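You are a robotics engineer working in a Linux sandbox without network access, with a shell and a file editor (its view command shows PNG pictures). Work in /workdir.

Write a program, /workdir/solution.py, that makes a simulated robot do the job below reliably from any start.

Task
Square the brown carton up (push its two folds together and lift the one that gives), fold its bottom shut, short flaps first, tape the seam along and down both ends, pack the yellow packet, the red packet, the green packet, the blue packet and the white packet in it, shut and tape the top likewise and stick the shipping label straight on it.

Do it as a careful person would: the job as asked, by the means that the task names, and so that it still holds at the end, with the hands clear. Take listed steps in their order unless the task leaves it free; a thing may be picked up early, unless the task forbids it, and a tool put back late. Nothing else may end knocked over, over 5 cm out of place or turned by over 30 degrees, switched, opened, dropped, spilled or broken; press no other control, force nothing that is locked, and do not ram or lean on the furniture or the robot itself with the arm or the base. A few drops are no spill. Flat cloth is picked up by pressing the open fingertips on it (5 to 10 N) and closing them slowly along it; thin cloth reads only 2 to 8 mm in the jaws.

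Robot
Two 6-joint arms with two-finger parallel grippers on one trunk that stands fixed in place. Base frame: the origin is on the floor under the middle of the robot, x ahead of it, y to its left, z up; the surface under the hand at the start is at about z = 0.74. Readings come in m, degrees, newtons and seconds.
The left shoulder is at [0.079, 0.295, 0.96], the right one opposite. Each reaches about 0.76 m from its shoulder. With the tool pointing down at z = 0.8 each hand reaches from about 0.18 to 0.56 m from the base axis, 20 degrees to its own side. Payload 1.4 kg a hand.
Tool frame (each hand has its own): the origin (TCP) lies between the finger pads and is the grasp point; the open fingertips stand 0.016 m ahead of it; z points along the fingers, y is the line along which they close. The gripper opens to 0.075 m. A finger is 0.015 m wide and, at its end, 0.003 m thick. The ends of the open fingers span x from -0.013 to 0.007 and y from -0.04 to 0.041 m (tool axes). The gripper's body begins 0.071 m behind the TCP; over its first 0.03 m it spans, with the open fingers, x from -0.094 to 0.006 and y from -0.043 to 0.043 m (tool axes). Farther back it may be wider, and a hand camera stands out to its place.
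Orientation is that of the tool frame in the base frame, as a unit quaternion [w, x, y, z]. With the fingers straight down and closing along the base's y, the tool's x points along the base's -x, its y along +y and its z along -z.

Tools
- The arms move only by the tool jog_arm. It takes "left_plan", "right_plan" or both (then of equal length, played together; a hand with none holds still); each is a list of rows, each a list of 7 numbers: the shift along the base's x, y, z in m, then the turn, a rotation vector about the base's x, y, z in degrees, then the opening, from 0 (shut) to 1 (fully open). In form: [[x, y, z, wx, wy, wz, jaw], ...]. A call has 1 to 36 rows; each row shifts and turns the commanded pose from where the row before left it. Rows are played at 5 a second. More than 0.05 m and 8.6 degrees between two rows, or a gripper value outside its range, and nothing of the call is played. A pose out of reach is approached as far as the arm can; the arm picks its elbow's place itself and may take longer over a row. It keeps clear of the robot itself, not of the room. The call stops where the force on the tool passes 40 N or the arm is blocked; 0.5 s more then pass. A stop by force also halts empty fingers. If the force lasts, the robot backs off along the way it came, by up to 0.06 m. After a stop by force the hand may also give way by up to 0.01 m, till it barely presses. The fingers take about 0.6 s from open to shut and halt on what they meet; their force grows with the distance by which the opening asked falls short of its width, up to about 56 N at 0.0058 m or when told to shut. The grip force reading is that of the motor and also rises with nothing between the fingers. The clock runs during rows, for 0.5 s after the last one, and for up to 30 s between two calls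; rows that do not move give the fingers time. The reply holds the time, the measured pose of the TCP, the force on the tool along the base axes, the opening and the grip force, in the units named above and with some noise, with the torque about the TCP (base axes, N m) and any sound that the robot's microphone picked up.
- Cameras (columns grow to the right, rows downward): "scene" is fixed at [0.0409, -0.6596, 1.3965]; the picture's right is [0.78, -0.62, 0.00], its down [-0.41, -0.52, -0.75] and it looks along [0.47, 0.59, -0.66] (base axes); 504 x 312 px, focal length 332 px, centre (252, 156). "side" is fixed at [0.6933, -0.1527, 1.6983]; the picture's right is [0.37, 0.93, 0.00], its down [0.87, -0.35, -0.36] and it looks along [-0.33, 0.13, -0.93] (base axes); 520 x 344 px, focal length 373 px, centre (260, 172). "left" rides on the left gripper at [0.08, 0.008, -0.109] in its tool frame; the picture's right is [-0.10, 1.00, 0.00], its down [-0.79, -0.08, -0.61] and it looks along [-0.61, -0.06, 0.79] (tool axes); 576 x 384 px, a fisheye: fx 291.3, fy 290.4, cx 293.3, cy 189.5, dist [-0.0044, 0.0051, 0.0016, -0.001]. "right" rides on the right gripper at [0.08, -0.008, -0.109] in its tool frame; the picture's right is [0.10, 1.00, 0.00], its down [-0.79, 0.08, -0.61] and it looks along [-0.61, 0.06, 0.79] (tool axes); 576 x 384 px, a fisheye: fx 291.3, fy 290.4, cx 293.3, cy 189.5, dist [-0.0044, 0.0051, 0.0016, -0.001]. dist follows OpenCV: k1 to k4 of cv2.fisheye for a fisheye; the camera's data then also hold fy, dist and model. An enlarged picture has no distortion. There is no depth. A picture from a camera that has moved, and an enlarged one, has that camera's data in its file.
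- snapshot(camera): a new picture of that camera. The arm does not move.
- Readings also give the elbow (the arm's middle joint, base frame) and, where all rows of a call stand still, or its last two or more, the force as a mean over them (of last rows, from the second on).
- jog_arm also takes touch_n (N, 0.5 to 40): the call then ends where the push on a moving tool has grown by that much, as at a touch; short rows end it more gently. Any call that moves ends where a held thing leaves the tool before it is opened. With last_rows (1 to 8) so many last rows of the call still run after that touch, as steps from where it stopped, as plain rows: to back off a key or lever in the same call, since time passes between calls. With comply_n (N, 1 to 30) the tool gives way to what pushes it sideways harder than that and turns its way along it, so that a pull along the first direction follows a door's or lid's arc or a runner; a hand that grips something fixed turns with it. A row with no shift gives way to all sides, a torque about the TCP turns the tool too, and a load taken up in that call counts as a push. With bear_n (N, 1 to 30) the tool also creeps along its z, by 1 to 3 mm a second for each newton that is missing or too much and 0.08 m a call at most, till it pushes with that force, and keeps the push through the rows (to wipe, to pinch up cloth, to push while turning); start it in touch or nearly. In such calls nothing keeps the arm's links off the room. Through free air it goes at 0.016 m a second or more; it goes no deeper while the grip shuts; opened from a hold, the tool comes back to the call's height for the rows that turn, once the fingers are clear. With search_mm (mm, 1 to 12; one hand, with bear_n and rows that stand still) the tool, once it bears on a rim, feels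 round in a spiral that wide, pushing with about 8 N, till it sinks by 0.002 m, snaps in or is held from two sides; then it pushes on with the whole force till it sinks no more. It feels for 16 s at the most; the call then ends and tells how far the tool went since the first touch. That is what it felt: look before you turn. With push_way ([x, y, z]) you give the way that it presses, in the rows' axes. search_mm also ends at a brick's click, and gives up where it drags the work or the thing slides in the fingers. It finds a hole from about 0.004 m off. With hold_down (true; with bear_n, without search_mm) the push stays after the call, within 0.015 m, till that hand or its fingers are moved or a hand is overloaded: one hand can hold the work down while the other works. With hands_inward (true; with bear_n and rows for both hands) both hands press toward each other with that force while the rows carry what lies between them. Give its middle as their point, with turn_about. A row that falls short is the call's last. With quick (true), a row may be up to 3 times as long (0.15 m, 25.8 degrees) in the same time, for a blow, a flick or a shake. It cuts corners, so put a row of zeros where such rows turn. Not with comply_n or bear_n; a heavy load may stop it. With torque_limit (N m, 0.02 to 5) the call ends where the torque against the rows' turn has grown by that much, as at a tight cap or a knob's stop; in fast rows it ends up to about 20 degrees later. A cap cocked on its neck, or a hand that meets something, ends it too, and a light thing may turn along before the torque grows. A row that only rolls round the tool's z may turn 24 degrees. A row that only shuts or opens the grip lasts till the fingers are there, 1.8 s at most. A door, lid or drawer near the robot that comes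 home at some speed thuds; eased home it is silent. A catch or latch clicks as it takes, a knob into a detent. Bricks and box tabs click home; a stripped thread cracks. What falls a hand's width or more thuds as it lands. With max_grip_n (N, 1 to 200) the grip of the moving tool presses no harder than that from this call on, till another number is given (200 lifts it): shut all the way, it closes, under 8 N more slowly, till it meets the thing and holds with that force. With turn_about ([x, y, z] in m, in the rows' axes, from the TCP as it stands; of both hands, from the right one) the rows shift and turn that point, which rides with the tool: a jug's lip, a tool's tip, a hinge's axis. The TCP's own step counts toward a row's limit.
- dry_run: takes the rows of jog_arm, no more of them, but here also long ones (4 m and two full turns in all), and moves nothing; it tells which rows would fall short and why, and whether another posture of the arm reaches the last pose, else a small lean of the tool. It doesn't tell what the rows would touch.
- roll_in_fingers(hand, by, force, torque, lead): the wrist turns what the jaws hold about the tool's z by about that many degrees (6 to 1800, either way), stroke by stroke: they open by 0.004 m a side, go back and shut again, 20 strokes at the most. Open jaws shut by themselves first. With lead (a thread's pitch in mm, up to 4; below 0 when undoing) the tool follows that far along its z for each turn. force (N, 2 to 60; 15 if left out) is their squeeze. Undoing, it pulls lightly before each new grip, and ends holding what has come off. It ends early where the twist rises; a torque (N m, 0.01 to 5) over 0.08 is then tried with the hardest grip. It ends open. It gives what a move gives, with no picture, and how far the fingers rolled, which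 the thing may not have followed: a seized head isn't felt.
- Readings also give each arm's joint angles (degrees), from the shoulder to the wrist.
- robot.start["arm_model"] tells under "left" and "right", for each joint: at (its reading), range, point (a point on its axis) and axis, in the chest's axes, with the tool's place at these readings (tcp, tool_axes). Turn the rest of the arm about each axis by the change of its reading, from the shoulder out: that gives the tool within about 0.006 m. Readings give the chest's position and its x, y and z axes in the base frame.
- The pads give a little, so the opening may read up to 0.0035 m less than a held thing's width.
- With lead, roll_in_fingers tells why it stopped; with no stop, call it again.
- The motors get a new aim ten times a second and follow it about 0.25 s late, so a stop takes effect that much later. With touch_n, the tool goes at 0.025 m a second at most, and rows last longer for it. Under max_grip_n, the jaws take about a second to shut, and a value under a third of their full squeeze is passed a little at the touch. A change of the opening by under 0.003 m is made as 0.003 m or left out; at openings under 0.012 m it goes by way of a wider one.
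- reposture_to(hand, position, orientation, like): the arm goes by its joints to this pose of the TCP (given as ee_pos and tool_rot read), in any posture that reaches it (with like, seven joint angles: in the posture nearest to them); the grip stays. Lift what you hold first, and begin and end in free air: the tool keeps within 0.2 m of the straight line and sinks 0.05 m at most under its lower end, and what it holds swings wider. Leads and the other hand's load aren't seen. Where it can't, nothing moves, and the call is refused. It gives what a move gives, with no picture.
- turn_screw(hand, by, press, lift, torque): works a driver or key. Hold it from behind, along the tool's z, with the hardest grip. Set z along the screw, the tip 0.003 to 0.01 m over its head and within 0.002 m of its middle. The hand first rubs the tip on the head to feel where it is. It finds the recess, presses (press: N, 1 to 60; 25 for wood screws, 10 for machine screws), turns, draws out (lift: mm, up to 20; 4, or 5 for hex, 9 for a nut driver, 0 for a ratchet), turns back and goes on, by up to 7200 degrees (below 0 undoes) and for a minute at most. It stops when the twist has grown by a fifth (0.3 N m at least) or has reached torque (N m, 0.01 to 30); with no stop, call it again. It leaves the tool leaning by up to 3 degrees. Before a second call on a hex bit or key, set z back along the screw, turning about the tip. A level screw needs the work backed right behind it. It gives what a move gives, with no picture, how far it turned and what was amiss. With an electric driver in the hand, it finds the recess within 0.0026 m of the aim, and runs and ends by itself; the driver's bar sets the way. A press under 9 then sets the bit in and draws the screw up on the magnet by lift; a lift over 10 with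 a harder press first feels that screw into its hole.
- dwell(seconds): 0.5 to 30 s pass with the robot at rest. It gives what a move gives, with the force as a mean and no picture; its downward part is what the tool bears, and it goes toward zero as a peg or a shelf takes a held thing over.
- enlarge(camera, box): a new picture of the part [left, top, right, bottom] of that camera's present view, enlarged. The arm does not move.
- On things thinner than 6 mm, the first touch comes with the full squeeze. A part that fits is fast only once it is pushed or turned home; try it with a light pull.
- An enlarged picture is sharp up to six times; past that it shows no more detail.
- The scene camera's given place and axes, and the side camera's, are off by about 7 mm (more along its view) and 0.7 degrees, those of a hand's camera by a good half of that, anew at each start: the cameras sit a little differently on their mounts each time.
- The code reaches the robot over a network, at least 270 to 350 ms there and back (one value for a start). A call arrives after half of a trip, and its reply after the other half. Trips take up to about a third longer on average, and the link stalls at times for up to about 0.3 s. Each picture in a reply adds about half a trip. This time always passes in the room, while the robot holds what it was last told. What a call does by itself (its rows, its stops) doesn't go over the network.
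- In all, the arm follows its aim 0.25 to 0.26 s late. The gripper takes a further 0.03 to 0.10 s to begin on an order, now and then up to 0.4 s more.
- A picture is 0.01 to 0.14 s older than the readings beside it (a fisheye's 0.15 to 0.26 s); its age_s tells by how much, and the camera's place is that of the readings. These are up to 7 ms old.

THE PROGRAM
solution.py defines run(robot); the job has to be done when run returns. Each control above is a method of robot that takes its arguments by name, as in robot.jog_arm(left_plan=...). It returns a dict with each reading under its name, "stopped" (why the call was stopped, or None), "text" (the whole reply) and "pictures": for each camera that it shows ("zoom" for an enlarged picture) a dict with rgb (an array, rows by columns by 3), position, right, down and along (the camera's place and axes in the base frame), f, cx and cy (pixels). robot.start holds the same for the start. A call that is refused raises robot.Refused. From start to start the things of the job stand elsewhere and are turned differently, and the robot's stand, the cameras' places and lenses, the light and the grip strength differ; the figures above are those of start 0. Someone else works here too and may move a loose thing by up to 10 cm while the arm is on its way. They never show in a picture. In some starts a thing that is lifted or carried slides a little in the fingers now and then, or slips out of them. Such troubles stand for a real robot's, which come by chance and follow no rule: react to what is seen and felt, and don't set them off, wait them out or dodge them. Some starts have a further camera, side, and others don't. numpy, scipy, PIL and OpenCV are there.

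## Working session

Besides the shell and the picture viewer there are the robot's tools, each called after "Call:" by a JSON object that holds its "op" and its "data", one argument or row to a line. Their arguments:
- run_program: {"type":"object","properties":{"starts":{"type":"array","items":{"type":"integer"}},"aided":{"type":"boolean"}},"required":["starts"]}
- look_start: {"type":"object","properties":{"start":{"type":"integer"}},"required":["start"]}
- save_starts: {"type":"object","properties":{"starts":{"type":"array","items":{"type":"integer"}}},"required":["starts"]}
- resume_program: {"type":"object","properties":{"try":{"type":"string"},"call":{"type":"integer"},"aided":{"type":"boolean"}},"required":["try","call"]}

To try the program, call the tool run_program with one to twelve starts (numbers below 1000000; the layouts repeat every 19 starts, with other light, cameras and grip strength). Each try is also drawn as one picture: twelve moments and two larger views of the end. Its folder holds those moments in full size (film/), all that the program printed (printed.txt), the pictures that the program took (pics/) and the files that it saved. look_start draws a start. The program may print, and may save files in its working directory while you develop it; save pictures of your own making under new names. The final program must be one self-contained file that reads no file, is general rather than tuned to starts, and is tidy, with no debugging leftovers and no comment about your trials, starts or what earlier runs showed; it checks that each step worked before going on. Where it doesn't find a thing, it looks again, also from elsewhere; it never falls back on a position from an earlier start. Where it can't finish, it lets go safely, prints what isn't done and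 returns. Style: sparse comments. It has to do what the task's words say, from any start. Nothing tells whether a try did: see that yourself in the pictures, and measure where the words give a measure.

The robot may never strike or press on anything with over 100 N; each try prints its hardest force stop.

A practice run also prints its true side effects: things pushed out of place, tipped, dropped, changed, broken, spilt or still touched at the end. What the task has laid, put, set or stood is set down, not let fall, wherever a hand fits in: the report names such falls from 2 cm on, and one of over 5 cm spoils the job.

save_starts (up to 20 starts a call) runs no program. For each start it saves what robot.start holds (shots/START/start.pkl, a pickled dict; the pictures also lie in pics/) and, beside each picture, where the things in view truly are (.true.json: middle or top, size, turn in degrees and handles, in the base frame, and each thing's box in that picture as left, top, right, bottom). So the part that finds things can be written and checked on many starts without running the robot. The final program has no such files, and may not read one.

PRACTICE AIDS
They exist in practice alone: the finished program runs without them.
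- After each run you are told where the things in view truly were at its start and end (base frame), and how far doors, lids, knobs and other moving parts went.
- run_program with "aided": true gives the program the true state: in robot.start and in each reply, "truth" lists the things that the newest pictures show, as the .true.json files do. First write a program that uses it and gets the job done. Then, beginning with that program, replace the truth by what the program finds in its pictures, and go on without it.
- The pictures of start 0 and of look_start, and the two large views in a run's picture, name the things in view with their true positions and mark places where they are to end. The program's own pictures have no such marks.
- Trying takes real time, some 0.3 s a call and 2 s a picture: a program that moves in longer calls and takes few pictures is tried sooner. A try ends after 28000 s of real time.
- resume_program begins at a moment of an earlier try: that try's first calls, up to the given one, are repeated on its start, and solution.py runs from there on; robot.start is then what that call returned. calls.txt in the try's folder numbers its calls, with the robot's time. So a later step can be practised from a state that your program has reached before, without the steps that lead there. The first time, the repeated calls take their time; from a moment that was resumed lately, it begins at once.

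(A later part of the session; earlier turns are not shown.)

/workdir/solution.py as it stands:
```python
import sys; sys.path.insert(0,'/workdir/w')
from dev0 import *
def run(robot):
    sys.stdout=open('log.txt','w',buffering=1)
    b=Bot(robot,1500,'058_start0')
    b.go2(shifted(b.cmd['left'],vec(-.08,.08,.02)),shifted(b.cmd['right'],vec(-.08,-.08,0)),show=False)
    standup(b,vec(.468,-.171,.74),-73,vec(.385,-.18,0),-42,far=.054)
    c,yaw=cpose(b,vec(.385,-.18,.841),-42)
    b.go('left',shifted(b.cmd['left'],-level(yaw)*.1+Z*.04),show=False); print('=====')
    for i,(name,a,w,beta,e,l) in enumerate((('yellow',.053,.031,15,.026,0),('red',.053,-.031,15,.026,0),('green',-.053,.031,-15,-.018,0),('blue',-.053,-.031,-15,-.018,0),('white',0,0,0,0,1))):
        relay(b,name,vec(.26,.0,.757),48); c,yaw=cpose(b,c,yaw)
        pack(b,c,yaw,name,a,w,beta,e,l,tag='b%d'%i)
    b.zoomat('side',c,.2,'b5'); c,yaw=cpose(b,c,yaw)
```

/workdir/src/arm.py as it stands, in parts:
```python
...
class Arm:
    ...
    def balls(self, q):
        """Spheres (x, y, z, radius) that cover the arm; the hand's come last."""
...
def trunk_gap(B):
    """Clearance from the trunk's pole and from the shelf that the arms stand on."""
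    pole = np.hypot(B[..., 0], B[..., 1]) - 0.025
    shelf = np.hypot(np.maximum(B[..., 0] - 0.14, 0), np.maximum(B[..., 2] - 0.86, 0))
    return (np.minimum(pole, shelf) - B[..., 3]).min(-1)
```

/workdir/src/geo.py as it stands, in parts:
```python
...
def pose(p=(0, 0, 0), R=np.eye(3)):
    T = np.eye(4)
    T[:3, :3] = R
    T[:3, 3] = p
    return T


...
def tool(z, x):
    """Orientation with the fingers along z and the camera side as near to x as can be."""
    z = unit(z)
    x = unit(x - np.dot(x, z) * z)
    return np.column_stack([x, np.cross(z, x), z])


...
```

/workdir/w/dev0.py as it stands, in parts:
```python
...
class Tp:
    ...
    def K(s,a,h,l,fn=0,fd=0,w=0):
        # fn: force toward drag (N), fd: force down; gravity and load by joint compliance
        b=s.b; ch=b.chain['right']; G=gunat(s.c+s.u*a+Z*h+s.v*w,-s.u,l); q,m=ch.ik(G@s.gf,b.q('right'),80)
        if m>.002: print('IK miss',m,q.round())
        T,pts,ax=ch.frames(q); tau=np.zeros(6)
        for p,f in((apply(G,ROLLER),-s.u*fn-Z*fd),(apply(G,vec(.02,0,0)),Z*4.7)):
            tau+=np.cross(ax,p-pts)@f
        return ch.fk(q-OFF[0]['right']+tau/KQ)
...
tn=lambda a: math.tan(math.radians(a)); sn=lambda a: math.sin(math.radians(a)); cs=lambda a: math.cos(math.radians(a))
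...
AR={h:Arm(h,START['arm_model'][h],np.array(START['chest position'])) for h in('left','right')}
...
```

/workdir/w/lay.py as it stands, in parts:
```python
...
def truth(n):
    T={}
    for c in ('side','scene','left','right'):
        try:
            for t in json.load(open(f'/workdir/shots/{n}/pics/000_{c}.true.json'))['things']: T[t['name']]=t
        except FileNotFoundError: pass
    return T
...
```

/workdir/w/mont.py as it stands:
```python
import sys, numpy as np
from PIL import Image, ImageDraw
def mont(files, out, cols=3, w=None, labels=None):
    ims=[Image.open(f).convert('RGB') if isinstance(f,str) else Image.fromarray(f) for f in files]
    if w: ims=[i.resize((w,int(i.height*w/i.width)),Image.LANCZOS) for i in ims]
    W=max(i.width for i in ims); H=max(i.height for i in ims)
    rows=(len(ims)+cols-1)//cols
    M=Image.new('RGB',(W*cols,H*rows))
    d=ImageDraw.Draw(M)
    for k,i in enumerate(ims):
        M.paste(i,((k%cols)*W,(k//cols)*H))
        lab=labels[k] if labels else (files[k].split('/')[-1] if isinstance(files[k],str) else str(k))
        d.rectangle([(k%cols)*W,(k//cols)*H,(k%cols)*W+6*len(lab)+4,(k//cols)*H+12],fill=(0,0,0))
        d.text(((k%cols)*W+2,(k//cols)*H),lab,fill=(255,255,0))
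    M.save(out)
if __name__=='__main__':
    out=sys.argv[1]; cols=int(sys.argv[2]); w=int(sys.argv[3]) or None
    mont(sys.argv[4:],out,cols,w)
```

View /workdir/w/a.png

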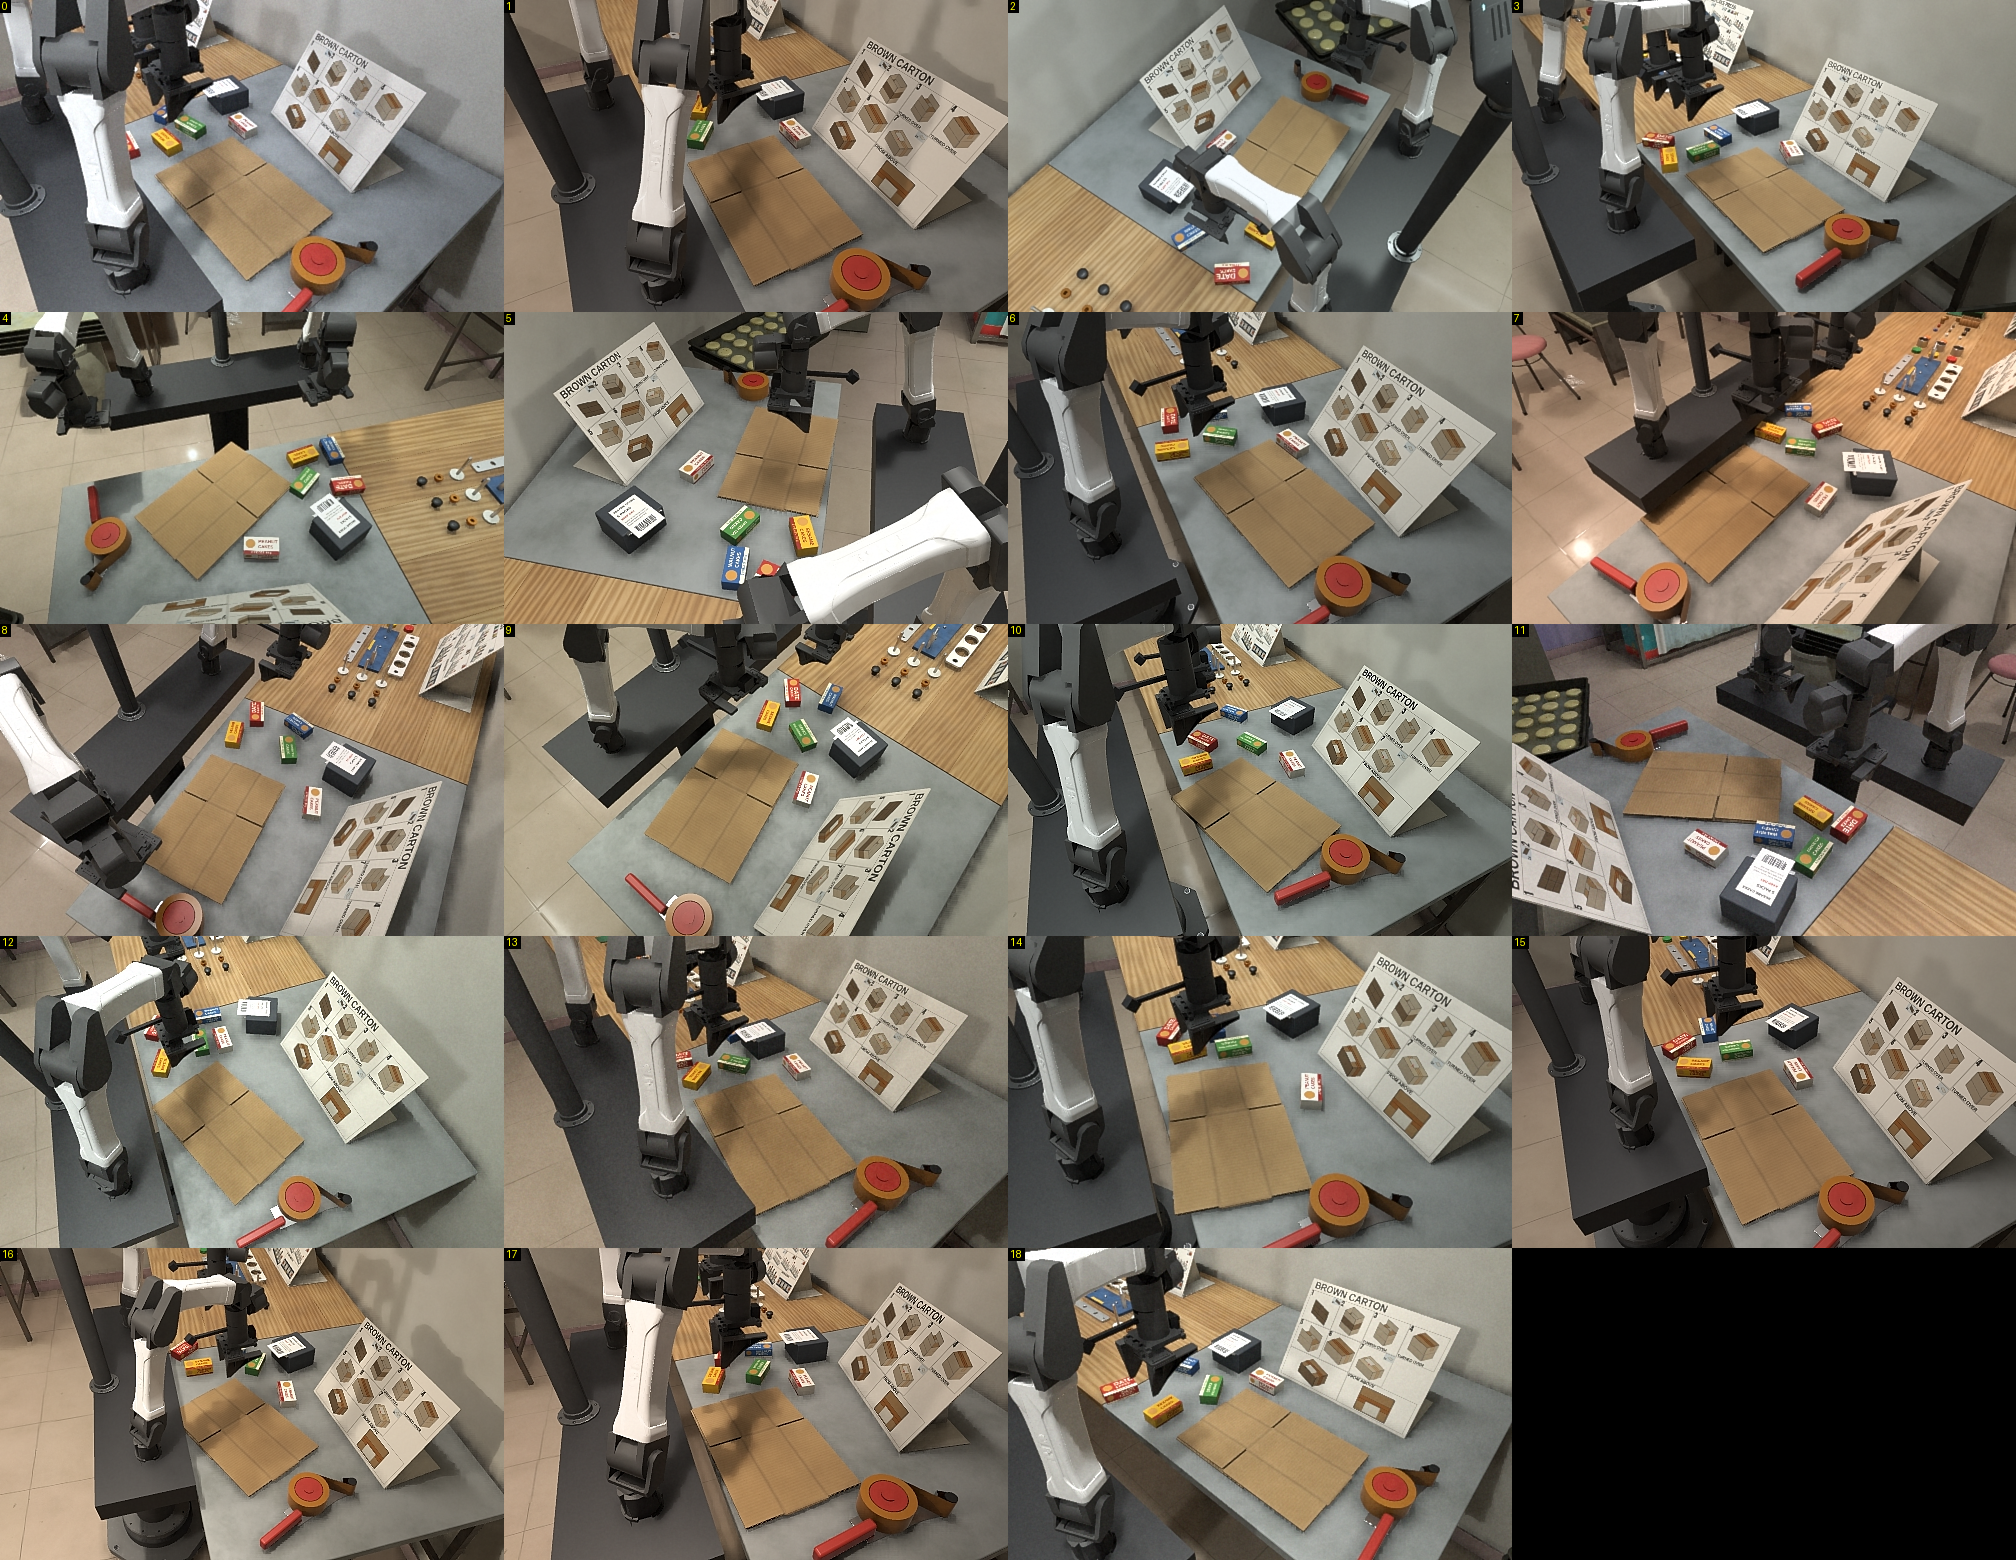

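```bash
cd /workdir/w; python3 lay.py; python3 - <<'E'
from lay import *
for n in (0,4): 
    for k,t in truth(n).items(): print(n,k,t['centre'],t['yaw'],t.get('size'))
E
```

```text
0 brown carton [0.377, -0.099, 0.742] -89.0 [0.24, 0.101, 0.004]
0 yellow packet [0.328, 0.108, 0.757] 93.0 [0.095, 0.05, 0.034]Traceback (most recent call last):
  File "<stdin>", line 3, in <module>
KeyError: 'centre'
```

View /workdir/w/a.png

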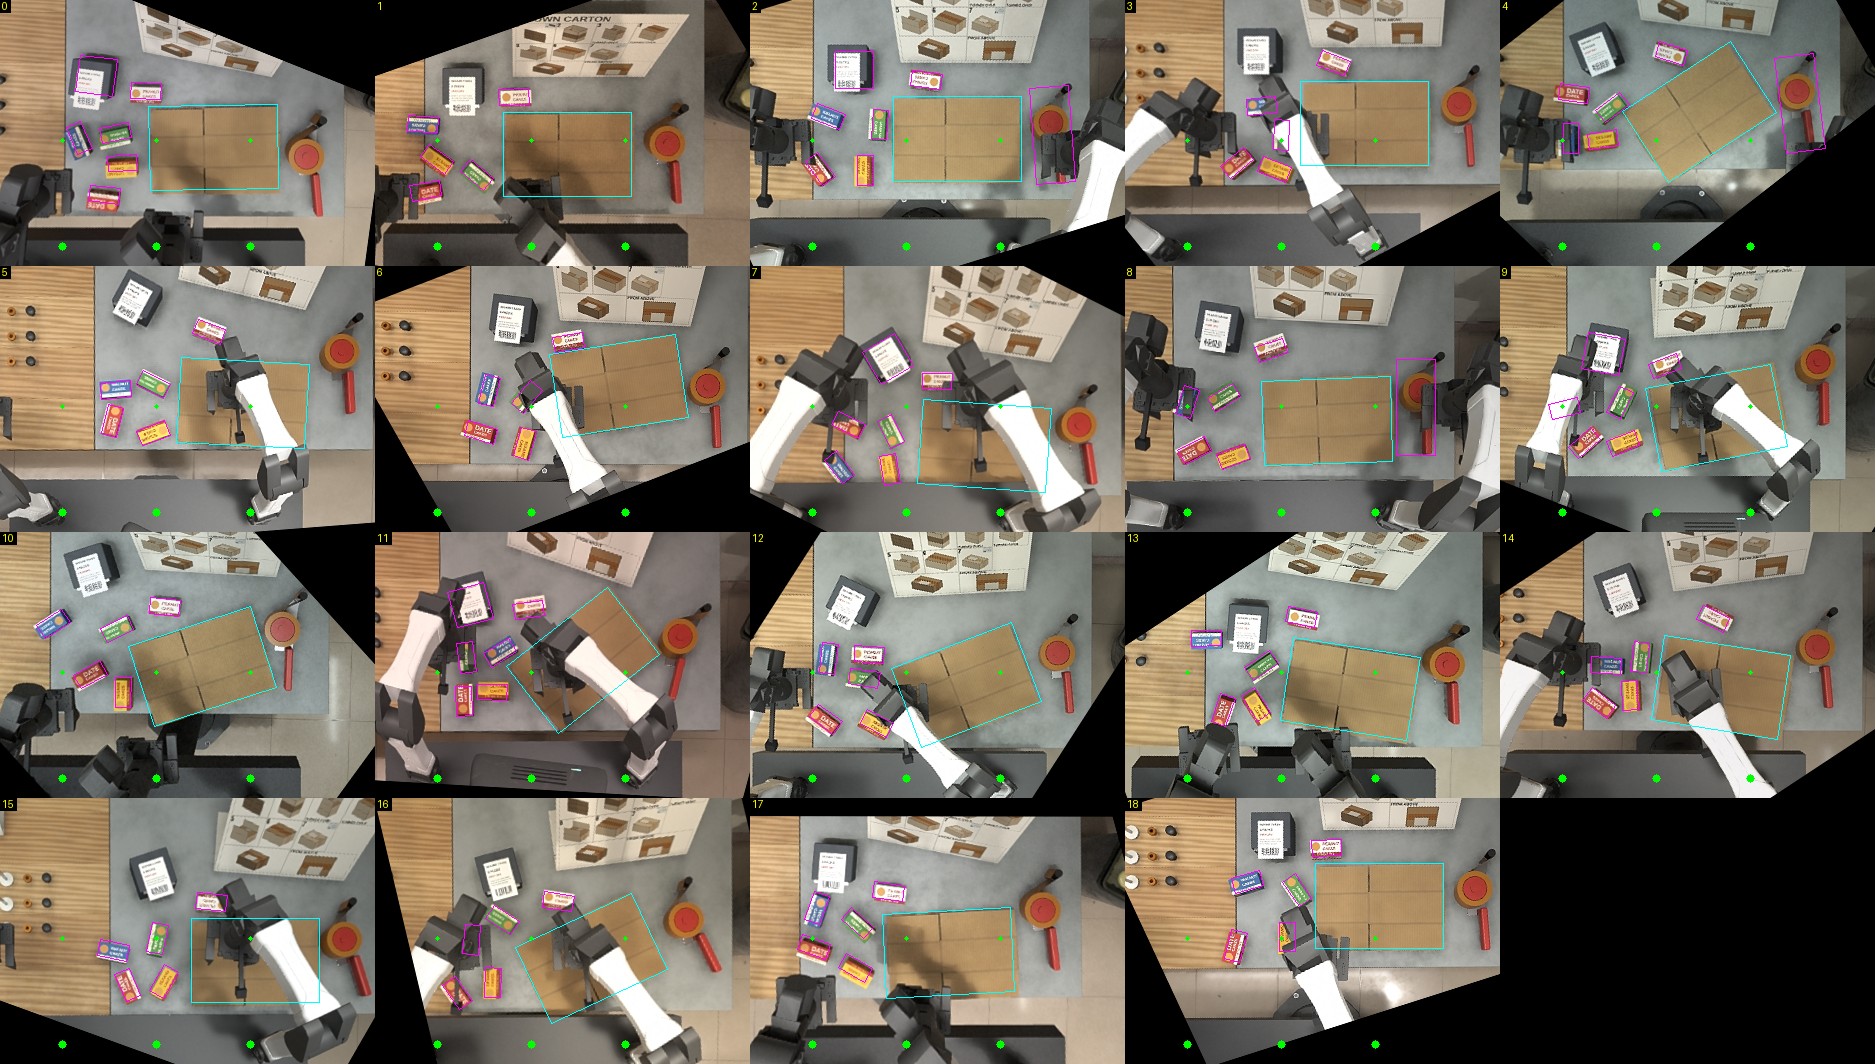

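```bash
cd /workdir; cat w/ba.py w/em.py; cat runs/005_start0/solution.py; cat w/col.py | head -30
```

```text
from dev0 import *
import scipy.sparse as sp
def ortho(pic,box,res,z,T=None):
    xs=np.arange(box[0],box[1],res); ys=np.arange(box[2],box[3],res)
    P=np.stack([*np.meshgrid(xs,ys,indexing='ij'),np.full((len(xs),len(ys)),z)],-1)
    uv=pic.project(P,T).astype(np.float32)
    return cv2.remap(pic.rgb,uv[...,0],uv[...,1],cv2.INTER_CUBIC),uv,P
def run(path):
    data,T0,side,scene=pickle.load(open(path,'rb'))
    pics=[Picture(d['p']) for d in data]+[Picture(side),Picture(scene)]
    own={}
    for h in('left','right'):
        st=np.array([d['p']['rgb'].max(-1) for d in data if d['h']==h]); own[h]=cv2.dilate((np.percentile(st,85,axis=0)<105).astype(np.uint8),np.ones((9,9)))
    sift=cv2.SIFT_create(contrastThreshold=0.015); feats=[]
    for i,p in enumerate(pics):
        im,uv,P=ortho(p,(.1,.8,-.6,.45),.001,.765)
        ok=(uv[...,0]>8)&(uv[...,0]<p.w-8)&(uv[...,1]>8)&(uv[...,1]<p.h-8)
        if i<len(data): ok&=cv2.remap(own[data[i]['h']],uv[...,0],uv[...,1],0)==0
        k,d=sift.detectAndCompute(cv2.cvtColor(im,cv2.COLOR_RGB2GRAY),ok.astype(np.uint8))
        pt=np.array([x.pt for x in k]); W=np.c_[.1+pt[:,1]*.001,-.6+pt[:,0]*.001,np.full(len(pt),.765)]
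        feats.append((W,p.project(W),d,np.array([x.angle for x in k])))
    par={}
    def find(a):
        while par.setdefault(a,a)!=a: a=par[a]
        return a
    bf=cv2.BFMatcher()
    for i in range(len(pics)):
        for j in range(i):
            A,B=feats[i],feats[j]
            M=np.array([(m.queryIdx,m.trainIdx) for m,n in bf.knnMatch(A[2],B[2],2) if m.distance<.7*n.distance]).reshape(-1,2)
            M=M[(np.linalg.norm(A[0][M[:,0]]-B[0][M[:,1]],axis=1)<.08)&(np.abs(wrap(A[3][M[:,0]]-B[3][M[:,1]]))<25)]
            if len(M)<10: continue
            ra=pics[i].rays(A[1][M[:,0]])@pics[i].T[:3,:3]; rb=pics[j].rays(B[1][M[:,1]])@pics[j].T[:3,:3]
            E,inl=cv2.findEssentialMat(ra[:,:2]/ra[:,2:],rb[:,:2]/rb[:,2:],np.eye(3),cv2.RANSAC,.999,.004)
            if inl is None or inl.sum()<10: continue
            for a,b in M[inl.ravel()>0]: par[find((i,a))]=find((j,b))
    tr={}
    for a in list(par): tr.setdefault(find(a),[]).append(a)
    tr=[t for t in tr.values() if len(t)>=4 and len({a[0] for a in t})==len(t)]
    ci=np.array([a[0] for t in tr for a in t]); pi=np.array([n for n,t in enumerate(tr) for a in t]); uv=np.array([feats[a[0]][1][a[1]] for t in tr for a in t])
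    ray=np.zeros((len(ci),3))
    for i,p in enumerate(pics): ray[ci==i]=p.rays(uv[ci==i])@p.T[:3,:3]
    P0=np.array([np.mean([feats[a[0]][0][a[1]] for a in t],0) for t in tr]); n=len(pics)
    R=np.array([p.T[:3,:3] for p in pics]); t=np.array([p.T[:3,3] for p in pics]); R0=R.copy(); t0=t.copy(); P=P0.copy()
    skew=lambda v:np.cross(v[:,None,:],-np.eye(3)[None])
    for it in range(25):
        d=P[pi]-t[ci]; L=np.linalg.norm(d,axis=1); u=d/L[:,None]; w=np.einsum('nij,nj->ni',R[ci],ray)
        e=(u-w)*300; s=np.linalg.norm(e,axis=1); sig=max(.6,10*.7**it); wt=1/np.sqrt(1+(s/sig)**2)/.5
        Jp=(np.eye(3)-u[:,:,None]*u[:,None,:])/L[:,None,None]*300; Jr=skew(w)*300
        J=np.concatenate([-Jp,Jr,Jp],2)*wt[:,None,None]; cols=np.concatenate([ci[:,None]*6+np.arange(6),n*6+pi[:,None]*3+np.arange(3)],1)
        A=sp.csr_matrix((J.ravel(),(np.repeat(np.arange(len(ci)*3),9),np.repeat(cols,3,0).ravel())),shape=(len(ci)*3,n*6+len(P)*3))
        pw=np.r_[np.tile([1/.02]*3+[1/.1]*3,n),np.full(len(P)*3,1/.3)]; pe=np.r_[np.c_[t-t0,[logr(a@b.T) for a,b in zip(R,R0)]].ravel(),(P-P0).ravel()]
        dx=sp.linalg.spsolve((A.T@A+sp.diags(pw**2)).tocsc(),-(A.T@(e*wt[:,None]).ravel()+pw**2*pe))
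        c=dx[:n*6].reshape(n,6); t+=c[:,:3]; R=np.array([rotv(a)@b for a,b in zip(c[:,3:],R)]); P+=dx[n*6:].reshape(-1,3)
    cnt=np.bincount(ci[s<1.5],minlength=n)
    print(path,len(tr),'tracks med',np.median(s),'cnt',cnt)
    pickle.dump(([pose(a,b) for a,b in zip(t,R)],cnt,P),open(path.replace('cal','ba'),'wb'))
if __name__=='__main__':
    for p in sys.argv[1:]: run(p)
from dev0 import *
def load(n):
    data,T0,side,scene=pickle.load(open(f'../runs/005_start{n}/cal.pkl','rb')); Ts,cnt,P=pickle.load(open(f'../runs/005_start{n}/ba.pkl','rb'))
    st=pickle.load(open(f'../shots/{n}/start.pkl','rb')); ch={h:Chain(st['arm_model'][h],vec(0,0,.96)) for h in('left','right')}
    D=[]
    for d,T,c in zip(data,Ts,cnt):
        h=d['h']; Tr=rd(d['r'],h); C=inv(Tr)@Picture(d['p']).T
        if c>30: D.append(dict(h=h,q=np.array(d['r'][h+'_joint angles'])[Chain.USED],Tr=Tr,C=C,Tc=T,cmd=d['cmd']))
    return D,ch,Ts,(side,scene),T0
if __name__=='__main__':
  for n in (0,1,8,17):
    D,ch,Ts,cams,T0=load(n)
    if n==0:
        for d in D[::3]:
            Tt=d['Tc']@inv(d['C']); E=inv(d['Tr'])@Tt
            print(d['h'][0],d['q'].round(),'dp(base)',((Tt[:3,3]-d['Tr'][:3,3])*1000).round(1),'dr(tool)',np.degrees(logr(E[:3,:3])).round(1),'fk-read',((ch[d['h']].fk(d['q'])-d['Tr'])[:3,3]*1000).round(1))
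        print(D[0]['C'],D[-1]['C'])
    def model(x,d,mode):
        k=0 if d['h']=='left' else 1; y=x[7+k*24:7+k*24+24]; c=ch[d['h']]
        F,pts,ax=c.frames(d['q']); dq=y[:6].copy()
        if mode>=1:
            com=F[:3,3]-F[:3,2]*.1-F[:3,0]*.04
            tau=np.einsum('ij,ij->i',ax,np.cross(com-pts,-Z))
            dq+=y[12:18]*tau
            if mode>=2: dq+=y[18:24]*np.tanh(tau/.01)
        return c.fk(d['q']+dq)@inv(F)@d['Tr']@d['C']@pose(y[6:9]/1000,rotv(np.radians(y[9:12])))
    def res(x,mode):
        S=pose(x[:3]/1000,rotv(np.radians(x[3:6]))); out=[]
        for d in D:
            Tc=d['Tc'].copy(); Tc[:3,3]=vec(.4,0,.75)+(Tc[:3,3]-vec(.4,0,.75))*(1+x[6]/100); Tc=S@Tc
            M=model(x,d,mode); out+=[*((M-Tc)[:3,3]*1000),*(np.degrees(logr(M[:3,:3]@Tc[:3,:3].T))*4)]
        return np.r_[out,x*.02]
    for mode in (0,1,2):
        r=least_squares(res,np.zeros(55),args=(mode,),max_nfev=6); e=r.fun[:-55].reshape(-1,6)
        print(n,'mode',mode,'rms mm',e[:,:3].std(0).round(2),'deg',(e[:,3:].std(0)/4).round(2),'S',r.x[:7].round(1))
        if mode!=1:
          for k in(0,1): y=r.x[7+k*24:31+k*24]; print('    off',y[:6].round(1),'mount',y[6:12].round(1),*(['k',y[12:18].round(1),'bl',y[18:].round(1)] if mode else []))
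import sys; sys.path.insert(0,'/workdir/w')
from dev0 import *
def run(robot):
    b=Bot(robot,400)
    park={'left':pose([.28,.45,1.0],DOWN),'right':pose([.28,-.45,1.0],DOWN)}
    b.go2(park['left'],park['right'])
    rng=np.random.default_rng(1); data=[]
    T0=b.things(); ctr=np.array(T0['carton']['centre']); side=b.snap('side'); scene=b.snap('scene')
    for h,sg in (('right',-1),('left',1)):
        k=0; C=inv(rd(robot.start,h))@Picture(robot.start['pictures'][h]).T
        for tr in range(1500):
            if k>=20: break
            cam=vec(rng.uniform(.15,.5),sg*rng.uniform(-.05,.45),rng.uniform(1.0,1.25))
            look=ctr+rng.normal(0,.04,3)*[1,1,0]
            al=unit(look-cam)
            Rc=tool(al,rot(al,rng.uniform(-70,70))@np.cross(al,Z))
            Tc=pose(cam,Rc)@pose([0,0,0],rot(X,-20))
            T=Tc@inv(C)
            if T[2,3]<.9 or T[2,2]>-.2 or T[0,3]>.52 or T[0,3]<.24: continue
            q=b.q(h); ok=True
            for s in np.linspace(0,1,8)[1:]:
                q,m=b.chain[h].ik(blend(b.cmd[h],T,s),q,12)
                if m>.001 or b.chain[h].margin(q)<3: ok=False;break
            if not ok: continue
            b.go(h,T,hold=2,step=.045,turn=8.4,show=False); k+=1
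            p=b.snap(h); data.append(dict(h=h,p=p,r={a:v for a,v in b.r.items() if a!='truth'},cmd=b.cmd[h]))
        b.go(h,park[h],step=.045,turn=8.4); print(k,tr)
    pickle.dump((data,T0,side,scene),open('cal.pkl','wb'))
from dev0 import *
ch={h:Chain(START['arm_model'][h],vec(0,0,.96)) for h in('left','right')}
def seg(a,b,r,n): return [[*(a+(b-a)*s),r] for s in np.linspace(0,1,n)]
HS=np.array([[0,0,.008,.008],[-.008,0,-.01,.016],[-.02,0,-.035,.03],[-.02,.025,-.07,.03],[-.02,-.025,-.07,.03],[-.07,.025,-.07,.028],[-.07,-.025,-.07,.028],[-.044,0,-.11,.033],[-.044,0,-.145,.036],[.02,0,-.12,.01],[.05,0,-.12,.01],[.085,0,-.12,.017]])
GS=np.array([[.035,.009,0,.058],[.139,-.05,.015,.016],[.139,-.05,-.015,.016],[.10,-.03,-.02,.02],[-.03,-.017,-.005,.022],[-.07,-.017,-.005,.022],[-.11,-.017,-.005,.022],[-.14,-.017,-.005,.022],[-.01,.02,-.025,.02]])
def balls(h,q,G=None):
    T,P,A=ch[h].frames(q)
    f=P[3]-P[2]; n=unit(np.cross(A[2],f)); 
    B=seg(P[0]*[1,1,0]+Z*.88,P[1],.05,2)+seg(P[1],P[2],.042,7)+seg(P[2],P[3],.04,7)
    j5=apply(T,vec(-.044,0,-.167)); s=np.sign(A[4]@vec(*(T[:3,:3]@vec(0,0,1))*0+np.cross(A[3],j5-P[3]))) or 1
    B+=seg(P[3],j5,.04,3)+seg(j5-A[4]*.04,j5+A[4]*.04,.036,3)
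    B=np.vstack([B,np.c_[apply(T,HS[:,:3]),HS[:,3]]])
    if G is not None: B=np.vstack([B,np.c_[apply(G,GS[:,:3]),GS[:,3]]])
    return B
def gap(A,B): return (np.linalg.norm(A[:,None,:3]-B[None,:,:3],axis=2)-A[:,None,3]-B[None,:,3]).min()
def shelf(B):
    B=B[2:]; d=np.hypot(np.maximum(B[:,0]-.14,0),np.maximum(B[:,2]-.86,0))-B[:,3]
    return min(d.min(),(B[:,2]-B[:,3]-.74).min())
def box(B,c,u,H,skip=()):
    v=np.cross(Z,u); p=B[:,:3]-vec(c[0],c[1],0); d=np.sqrt(np.maximum(abs(p@u)-.124,0)**2+np.maximum(abs(p@v)-.088,0)**2+np.maximum(p[:,2]-H,0)**2)-B[:,3]
    return np.delete(d,skip).min()
if __name__=='__main__':
    for h in ch: print(ch[h].point.round(3),ch[h].axis.round(2),ch[h].at,ch[h].home.round(3))
```

```bash
cd /workdir; cat runs/009_start0/solution.py; echo -------; cat runs/011_start0/solution.py; echo ------; cat runs/018_start0/solution.py; echo ------; cat runs/056_start0/solution.py; echo -----; cat runs/058_start0/solution.py
```

```text
import sys; sys.path.insert(0,'/workdir/w')
from dev0 import *
def run(robot):
    sys.stdout=open('log.txt','w',buffering=1)
    b=Bot(robot,400)
    u=level(-89); v=np.cross(Z,u); c=vec(.377,-.099,.74)
    Lf=c-u*.12+v*.03
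    RR=lambda a:rot(v,a)@tool(-Z,-v)
    L=lambda s,a=20,z=.0:fix(b,'left',tip(Lf+u*s+Z*z,RR(-a)))
    R=lambda s,z,a:fix(b,'right',tip(Lf+u*s+Z*z+v*.005,RR(a)))
    pol=lambda s0,d,be,a:R(s0+d*math.cos(math.radians(be))+.006*math.sin(math.radians(be)),d*math.sin(math.radians(be)),a)
    b.go2(L(-.015,z=.12),R(.422,.12,15),jaw={'left':0,'right':0},show=False)
    b.go2(L(-.015,z=.001),R(.422,0,15),hold=2)
    b.go2(L(.012),R(.392,-.002,15),step=.006); b.go2(L(.012,z=-.006),R(.392,-.002,15))
    B=np.arange(2,27,2)
    b.go2([L(.012,z=-.006)]*len(B),[pol(0,.392,x,15-x*.4) for x in B]); b.carton(); b.zoomat('side',c+Z*.08+u*.05,.22,'a0')
    for d in (.38,.37,.36,.35,.34,.32):
        b.go('right',pol(0,d,26,4),step=.004,hold=2); b.carton(('side',))
    b.zoomat('side',c+Z*.08+u*.05,.22,'a1')
    b.go2(L(.09,40),pol(.08,.31,33,0),step=.008); b.carton(); b.zoomat('side',c+Z*.08+u*.05,.22,'a2')
    for k,(d,be) in enumerate(((.285,35.5),(.26,39),(.24,41.5))):
        b.go2(L(.09,52),pol(.08,d,be,0),step=.008); b.carton()
        if k==2:b.zoomat('side',c+Z*.08+u*.05,.22,'a3')
        b.go('right',pol(.08,d+.09,be-8,0),step=.008); b.carton()
    b.zoomat('side',c+Z*.08+u*.05,.22,'a4')
    robot.dwell(seconds=15); b.carton();b.zoomat('scene',c+Z*.08,.25,'a5')
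-------
import sys; sys.path.insert(0,'/workdir/w')
from dev0 import *
def run(robot):
    sys.stdout=open('log.txt','w',buffering=1)
    b=Bot(robot,400)
    u=level(-89); v=np.cross(Z,u); c=vec(.377,-.099,.74)
    Lf=c-u*.12+v*.03
    RR=lambda a:rot(v,a)@tool(-Z,-v)
    L=lambda s,a=20,z=.0:fix(b,'left',tip(Lf+u*s+Z*z,RR(-a)))
    R=lambda s,z,a:fix(b,'right',tip(Lf+u*s+Z*z+v*.005,RR(a)))
    pol=lambda s0,d,be,a:R(s0+d*math.cos(math.radians(be))+.006*math.sin(math.radians(be)),d*math.sin(math.radians(be)),a)
    b.cmd={'left':L(.012,z=-.006),'right':pol(0,.32,26,4)}
    b.go2(L(.004,20,.02),pol(0,.32,28,4),step=.004)
    b.go2(L(.085,50,.018),pol(.08,.31,31,0),step=.008,turn=3); b.carton(); b.zoomat('side',c+Z*.08+u*.05,.22,'a0')
    for k,(d,be) in enumerate(((.275,34),(.25,37),(.23,39),(.21,41))):
        b.go2(L(.085,58,.014),pol(.08,d,be,0),step=.008); b.carton()
        b.zoomat('side',c+Z*.08+u*.05,.22,'a%d'%(k+1))
        b.go('right',pol(.08,.33,30,0),step=.008); b.carton()
    b.go('right',pol(.08,.37,26,0),step=.008); b.carton()
    b.robot.dwell(seconds=20); b.carton();b.zoomat('side',c+Z*.08+u*.05,.22,'a5')
------
import sys; sys.path.insert(0,'/workdir/w')
from dev0 import *
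def run(robot):
    sys.stdout=open('log.txt','w',buffering=1)
    b=Bot(robot,400,'011_start0')
    u=level(-89); v=np.cross(Z,u); c=vec(.377,-.099,.74)
    Lf=c-u*.12+v*.03
    RR=lambda a:rot(v,a)@tool(-Z,-v)
    L=lambda s,a=20,z=.0:fix(b,'left',tip(Lf+u*s+Z*z,RR(-a)))
    R=lambda s,z,a:fix(b,'right',tip(Lf+u*s+Z*z+v*.005,RR(a)))
    arc=lambda th,ds=0:R(.085+.24+.17*math.cos(math.radians(th))+ds,.17*math.sin(math.radians(th))-.02,0)
    cam=('side',)
    b.go('right',[arc(50,.03)]); 
    b.go('right',[arc(t) for t in range(60,121,10)],step=.01); b.carton(cam)
    b.robot.dwell(seconds=15); b.carton(cam)
    b.go('right',[arc(90,.01),arc(60,.03)],step=.01); b.carton(cam)
    for th,a in ((131,62),(141,66)):
        p=[arc(t) for t in range(60,th,10)]
        b.go2([L(.085,a,.022)]*len(p),p,step=.01); b.carton(cam); b.zoomat('side',c+Z*.08+u*.05,.22,'a%d'%a)
        b.go('right',[arc(100,.01),arc(60,.03)],step=.01); b.carton(cam)
    b.go('left',L(.04,50,.06)); b.carton(); b.zoomat('side',c+Z*.08+u*.05,.22,'a7')
------
import sys; sys.path.insert(0,'/workdir/w')
from dev0 import *
def run(robot):
    sys.stdout=open('log.txt','w',buffering=1)
    b=Bot(robot,1200,'055_start0')
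    t=Tp(b,vec(.3732,-.1952,.929),-43.7); t.gf=grip(10,-.042,True,gz=-.007)
    K=t.K; st=t.st; c,u=t.c,t.u
    b.go('right',[K(-.125,.012,48,1,3),K(-.142,.008,48,0,0),K(-.146,-.008,48,0,0)],step=.008,turn=3); st()
    b.go('right',[K(-.136,-.010,48,-5,0)],step=.008,turn=3); st('b0',-.1)
    b.go('right',[K(-.136,-.052,48,-5,1)],step=.008,turn=3); st('b1',-.1); b.zoomat('side',c-u*.15,.2,'b2')
    for l in(42,36,30,24):
        b.go('right',[K(-.136,-.052,l,-5,0)],step=.008,turn=3); st()
    b.zoomat('scene',c-u*.13,.13,'b3')
    b.go('right',[K(-.15,-.05,30,0,0),K(-.17,-.04,30,0,0)],step=.008,turn=3); st('b4',-.1)
    b.go('right',[K(-.17,.04,30,0,0),K(-.05,.06,15,0,0),K(.1,.06,0,0,0)],step=.02,turn=5); st('b5',-.1)
    b.zoomat('side',c-u*.15,.2,'b6')
-----
import sys; sys.path.insert(0,'/workdir/w')
from dev0 import *
def run(robot):
    sys.stdout=open('log.txt','w',buffering=1)
    b=Bot(robot,1200,'057_start0')
    c1=vec(.39,-.2,.929)
    c,yaw=cpose(b,c1,-76); u=level(yaw); v=np.cross(Z,u)
    P0=c-v*.074-Z*.045
    def hands(P,fw,out=0,f=0):
        return {h:cmdof(h,padpose(P,u,s,30,fw,-1,.1238+out),P+s*u*.124,-s*u*f+Z*.1*f) for h,s in(('left',-1),('right',1))}
    jq2(b,hands(P0+Z*.05-v*.02,45,.035),jaw={'left':1,'right':1})
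    play2(b,[hands(P0,45,.02),hands(P0,45,.004)],step=.012); rep(b); print('=====')
    play2(b,[hands(P0,45,0,5)],step=.006,turn=3); rep(b); b.zoomat('side',c,.2,'b2')
    P1=vec(P0[0],P0[1],.97)
    for ks in((.1,.2,.3),(.4,.5,.6),(.7,.8,.9,1)):
        play2(b,[hands(P0+(P1-P0)*k,45-20*k,0,5) for k in ks],step=.012,turn=4); rep(b)
    b.zoomat('scene',c,.22,'b3')
    for an in((5,10,15,20),(25,30),(35,40,42)):
        play2(b,[hands(vec(P0[0],P0[1],.742)+.217*(v*sn(a)+Z*cs(a)),25,0,5) for a in an],step=.015); rep(b)
    b.zoomat('side',c,.22,'b4'); P2=vec(P0[0],P0[1],.742)+.217*(v*sn(42)+Z*cs(42))
    play2(b,[hands(P2,25,.004),hands(P2+Z*.005,25,.025),hands(P2+Z*.06,25,.035)],step=.012); rep(b); b.zoomat('scene',c,.22,'b5')
```

```bash
cd /workdir/w; cat > t20.py <<'E'
from lay import *
import itertools
G=[];K=[]
for k,mis,beta,side,e in itertools.product((0,180),(0,-10,10,-20,20),range(-50,51,10),(0,-8,8,-16,16),(0,-.025,.025)):
    G.append(pose(vec(e,0,.008),rot(Z,k+mis)@rot(X,side)@tool(-Z-X*tn(beta),X))); K.append((k,mis,beta,side,e))
G=np.array(G);K=np.array(K); cost=abs(K[:,1])*.5+abs(K[:,2])*.1+abs(K[:,3])*.8+abs(K[:,4])*100
for n in range(19):
    T=truth(n); s='%2d '%n
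    for c in('yellow','red','green','blue','white'):
        t=T[c+' packet']; P=pose(t['centre'],rot(Z,t['yaw']))@G; out=''
        for h in AR:
            q,m=AR[h].ik(P); m2=AR[h].ik(P+pose(Z*.04,np.zeros((3,3)))*(np.arange(4)<3)[:,None])[1]; B=AR[h].balls(q); ok=(np.minimum(m,m2)>4)&(trunk_gap(B[:,4:])>.025)&((B[:,:,2]-B[:,:,3]).min(1)>.742)
            out+=' %s%s'%(h[0],'%2.0f'%cost[ok].min() if ok.any() else '--')
            if c=='white' and ok.any(): out+=str(K[ok][cost[ok].argmin()][1:].tolist())
        s+=' |%s(%.2f,%.2f)%s'%(c[0],*t['centre'][:2],out)
    f=T.get('shipping label'); print(s,f and (f['centre'][:2],f['yaw']))
E
python3 t20.py
```

```text
 0  |y(0.33,0.11) l 0 r 1 |r(0.23,0.17) l 0 r 1 |g(0.42,0.13) l 0 r 3 |b(0.41,0.25) l 0 r 5 |w(0.56,0.03) l 2[0.0, -20.0, 0.0, 0.0] r 5[0.0, 50.0, 0.0, 0.0] ([0.582, 0.194], -97.0)
 1  |y(0.34,0.30) l 0 r 5 |r(0.24,0.34) l 0 r 5 |g(0.29,0.17) l 0 r 2 |b(0.45,0.35) l 0 r-- |w(0.54,0.06) l 1[0.0, -10.0, 0.0, 0.0] r 5[0.0, 50.0, 0.0, 0.0] ([0.55, 0.215], -90.0)
 2  |y(0.30,0.13) l 0 r 0 |r(0.31,0.28) l 0 r 4 |g(0.45,0.08) l 0 r 3 |b(0.48,0.25) l 0 r 8 |w(0.59,-0.07) l18[20.0, 50.0, 0.0, 0.025] r 3[0.0, -30.0, 0.0, 0.0] ([0.6, 0.165], -90.0)
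 3  |y(0.31,0.02) l 0 r 0 |r(0.33,0.14) l 0 r 0 |g(0.42,-0.00) l 0 r 0 |b(0.51,0.06) l 1 r 4 |w(0.65,-0.17) l-- r 5[0.0, 50.0, 0.0, 0.0] ([0.65, 0.065], -90.0)
 4  |y(0.40,0.17) l 0 r 4 |r(0.55,0.26) l 0 r-- |g(0.51,0.14) l 0 r25 |b(0.41,0.27) l 0 r23 |w(0.68,-0.05) l-- r18[-20.0, 50.0, 0.0, -0.025] ([0.661, 0.161], -68.0)
 5  |y(0.32,0.01) l 0 r 0 |r(0.35,0.14) l 0 r 0 |g(0.47,0.01) l 0 r 1 |b(0.45,0.13) l 0 r 4 |w(0.64,-0.17) l-- r 4[0.0, -20.0, 0.0, 0.025] ([0.706, 0.071], -119.0)
 6  |y(0.28,0.02) l 0 r 0 |r(0.32,0.16) l 0 r 2 |g(0.43,0.01) l 0 r 0 |b(0.45,0.13) l 0 r 3 |w(0.60,-0.12) l18[20.0, 50.0, 0.0, -0.025] r12[-10.0, -10.0, -8.0, 0.0] ([0.638, 0.049], -97.0)
 7  |y(0.20,0.05) l 2 r 2 |r(0.34,0.18) l 0 r 2 |g(0.32,0.05) l 0 r 0 |b(0.21,0.21) l 2 r-- |w(0.48,-0.10) l 4[0.0, 40.0, 0.0, 0.0] r 0[0.0, 0.0, 0.0, 0.0] ([0.53, 0.044], -59.0)
 8  |y(0.24,0.15) l 0 r 1 |r(0.26,0.28) l 0 r 5 |g(0.43,0.18) l 0 r12 |b(0.41,0.30) l 0 r-- |w(0.58,0.03) l 4[0.0, 40.0, 0.0, 0.0] r20[-10.0, -20.0, -16.0, 0.0] ([0.604, 0.192], -100.0)
 9  |y(0.28,0.11) l 0 r 0 |r(0.28,0.23) l 0 r 3 |g(0.41,0.12) l 0 r 3 |b(0.39,0.29) l 0 r18 |w(0.53,-0.03) l 3[0.0, 30.0, 0.0, 0.0] r 6[-10.0, -10.0, 0.0, 0.0] ([0.544, 0.173], -101.0)
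10  |y(0.34,0.10) l 0 r 0 |r(0.39,0.21) l 0 r 9 |g(0.54,0.12) l 1 r23 |b(0.56,0.33) l 0 r-- |w(0.61,-0.03) l18[20.0, 50.0, 0.0, -0.025] r 6[0.0, -40.0, 0.0, 0.025] ([0.709, 0.185], -72.0)
11  |y(0.34,0.12) l 0 r 1 |r(0.31,0.21) l 0 r 6 |g(0.45,0.21) l 0 r 8 |b(0.46,0.10) l 0 r 7 |w(0.60,0.01) l 5[0.0, 50.0, 0.0, 0.0] r15[-20.0, 50.0, 0.0, 0.0] ([0.59, 0.187], -75.0)
12  |y(0.24,0.09) l 0 r 0 |r(0.25,0.26) l 0 r 8 |g(0.38,0.13) l 0 r 2 |b(0.45,0.25) l 0 r24 |w(0.46,0.12) l 0[0.0, 0.0, 0.0, 0.0] r 3[0.0, 30.0, 0.0, 0.0] ([0.6, 0.171], -116.0)
13  |y(0.30,0.08) l 0 r 0 |r(0.28,0.18) l 0 r 6 |g(0.42,0.06) l 0 r 0 |b(0.51,0.24) l 0 r25 |w(0.58,-0.07) l15[20.0, 50.0, 0.0, 0.0] r 4[0.0, 40.0, 0.0, 0.0] ([0.54, 0.11], -94.0)
14  |y(0.33,0.09) l 0 r 0 |r(0.30,0.18) l 0 r 2 |g(0.45,0.05) l 0 r 2 |b(0.42,0.16) l 0 r 3 |w(0.57,-0.18) l-- r 2[0.0, 20.0, 0.0, 0.0] ([0.63, 0.108], -70.0)
15  |y(0.26,-0.03) l 0 r 0 |r(0.25,0.09) l 1 r 1 |g(0.40,-0.00) l 0 r 0 |b(0.36,0.14) l 0 r 2 |w(0.52,-0.18) l14[0.0, 50.0, -8.0, 0.025] r 0[0.0, 0.0, 0.0, 0.0] ([0.577, 0.002], -72.0)
16  |y(0.26,0.12) l 0 r 0 |r(0.23,0.24) l 1 r28 |g(0.46,0.09) l 0 r 2 |b(0.40,0.19) l 0 r 4 |w(0.52,-0.09) l 4[0.0, -40.0, 0.0, 0.0] r 1[0.0, 10.0, 0.0, 0.0] ([0.571, 0.088], -75.0)
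17  |y(0.31,0.16) l 0 r 2 |r(0.37,0.29) l 0 r 5 |g(0.45,0.16) l 0 r 3 |b(0.50,0.28) l 0 r-- |w(0.55,0.06) l 2[0.0, -20.0, 0.0, 0.0] r 4[0.0, 40.0, 0.0, 0.0] ([0.622, 0.228], -95.0)
18  |y(0.41,-0.02) l 0 r 0 |r(0.38,0.15) l 0 r 2 |g(0.56,-0.05) l13 r 2 |b(0.58,0.11) l 3 r28 |w(0.69,-0.14) l-- r28[-20.0, 50.0, 16.0, 0.0] ([0.7, 0.015], -90.0)
```

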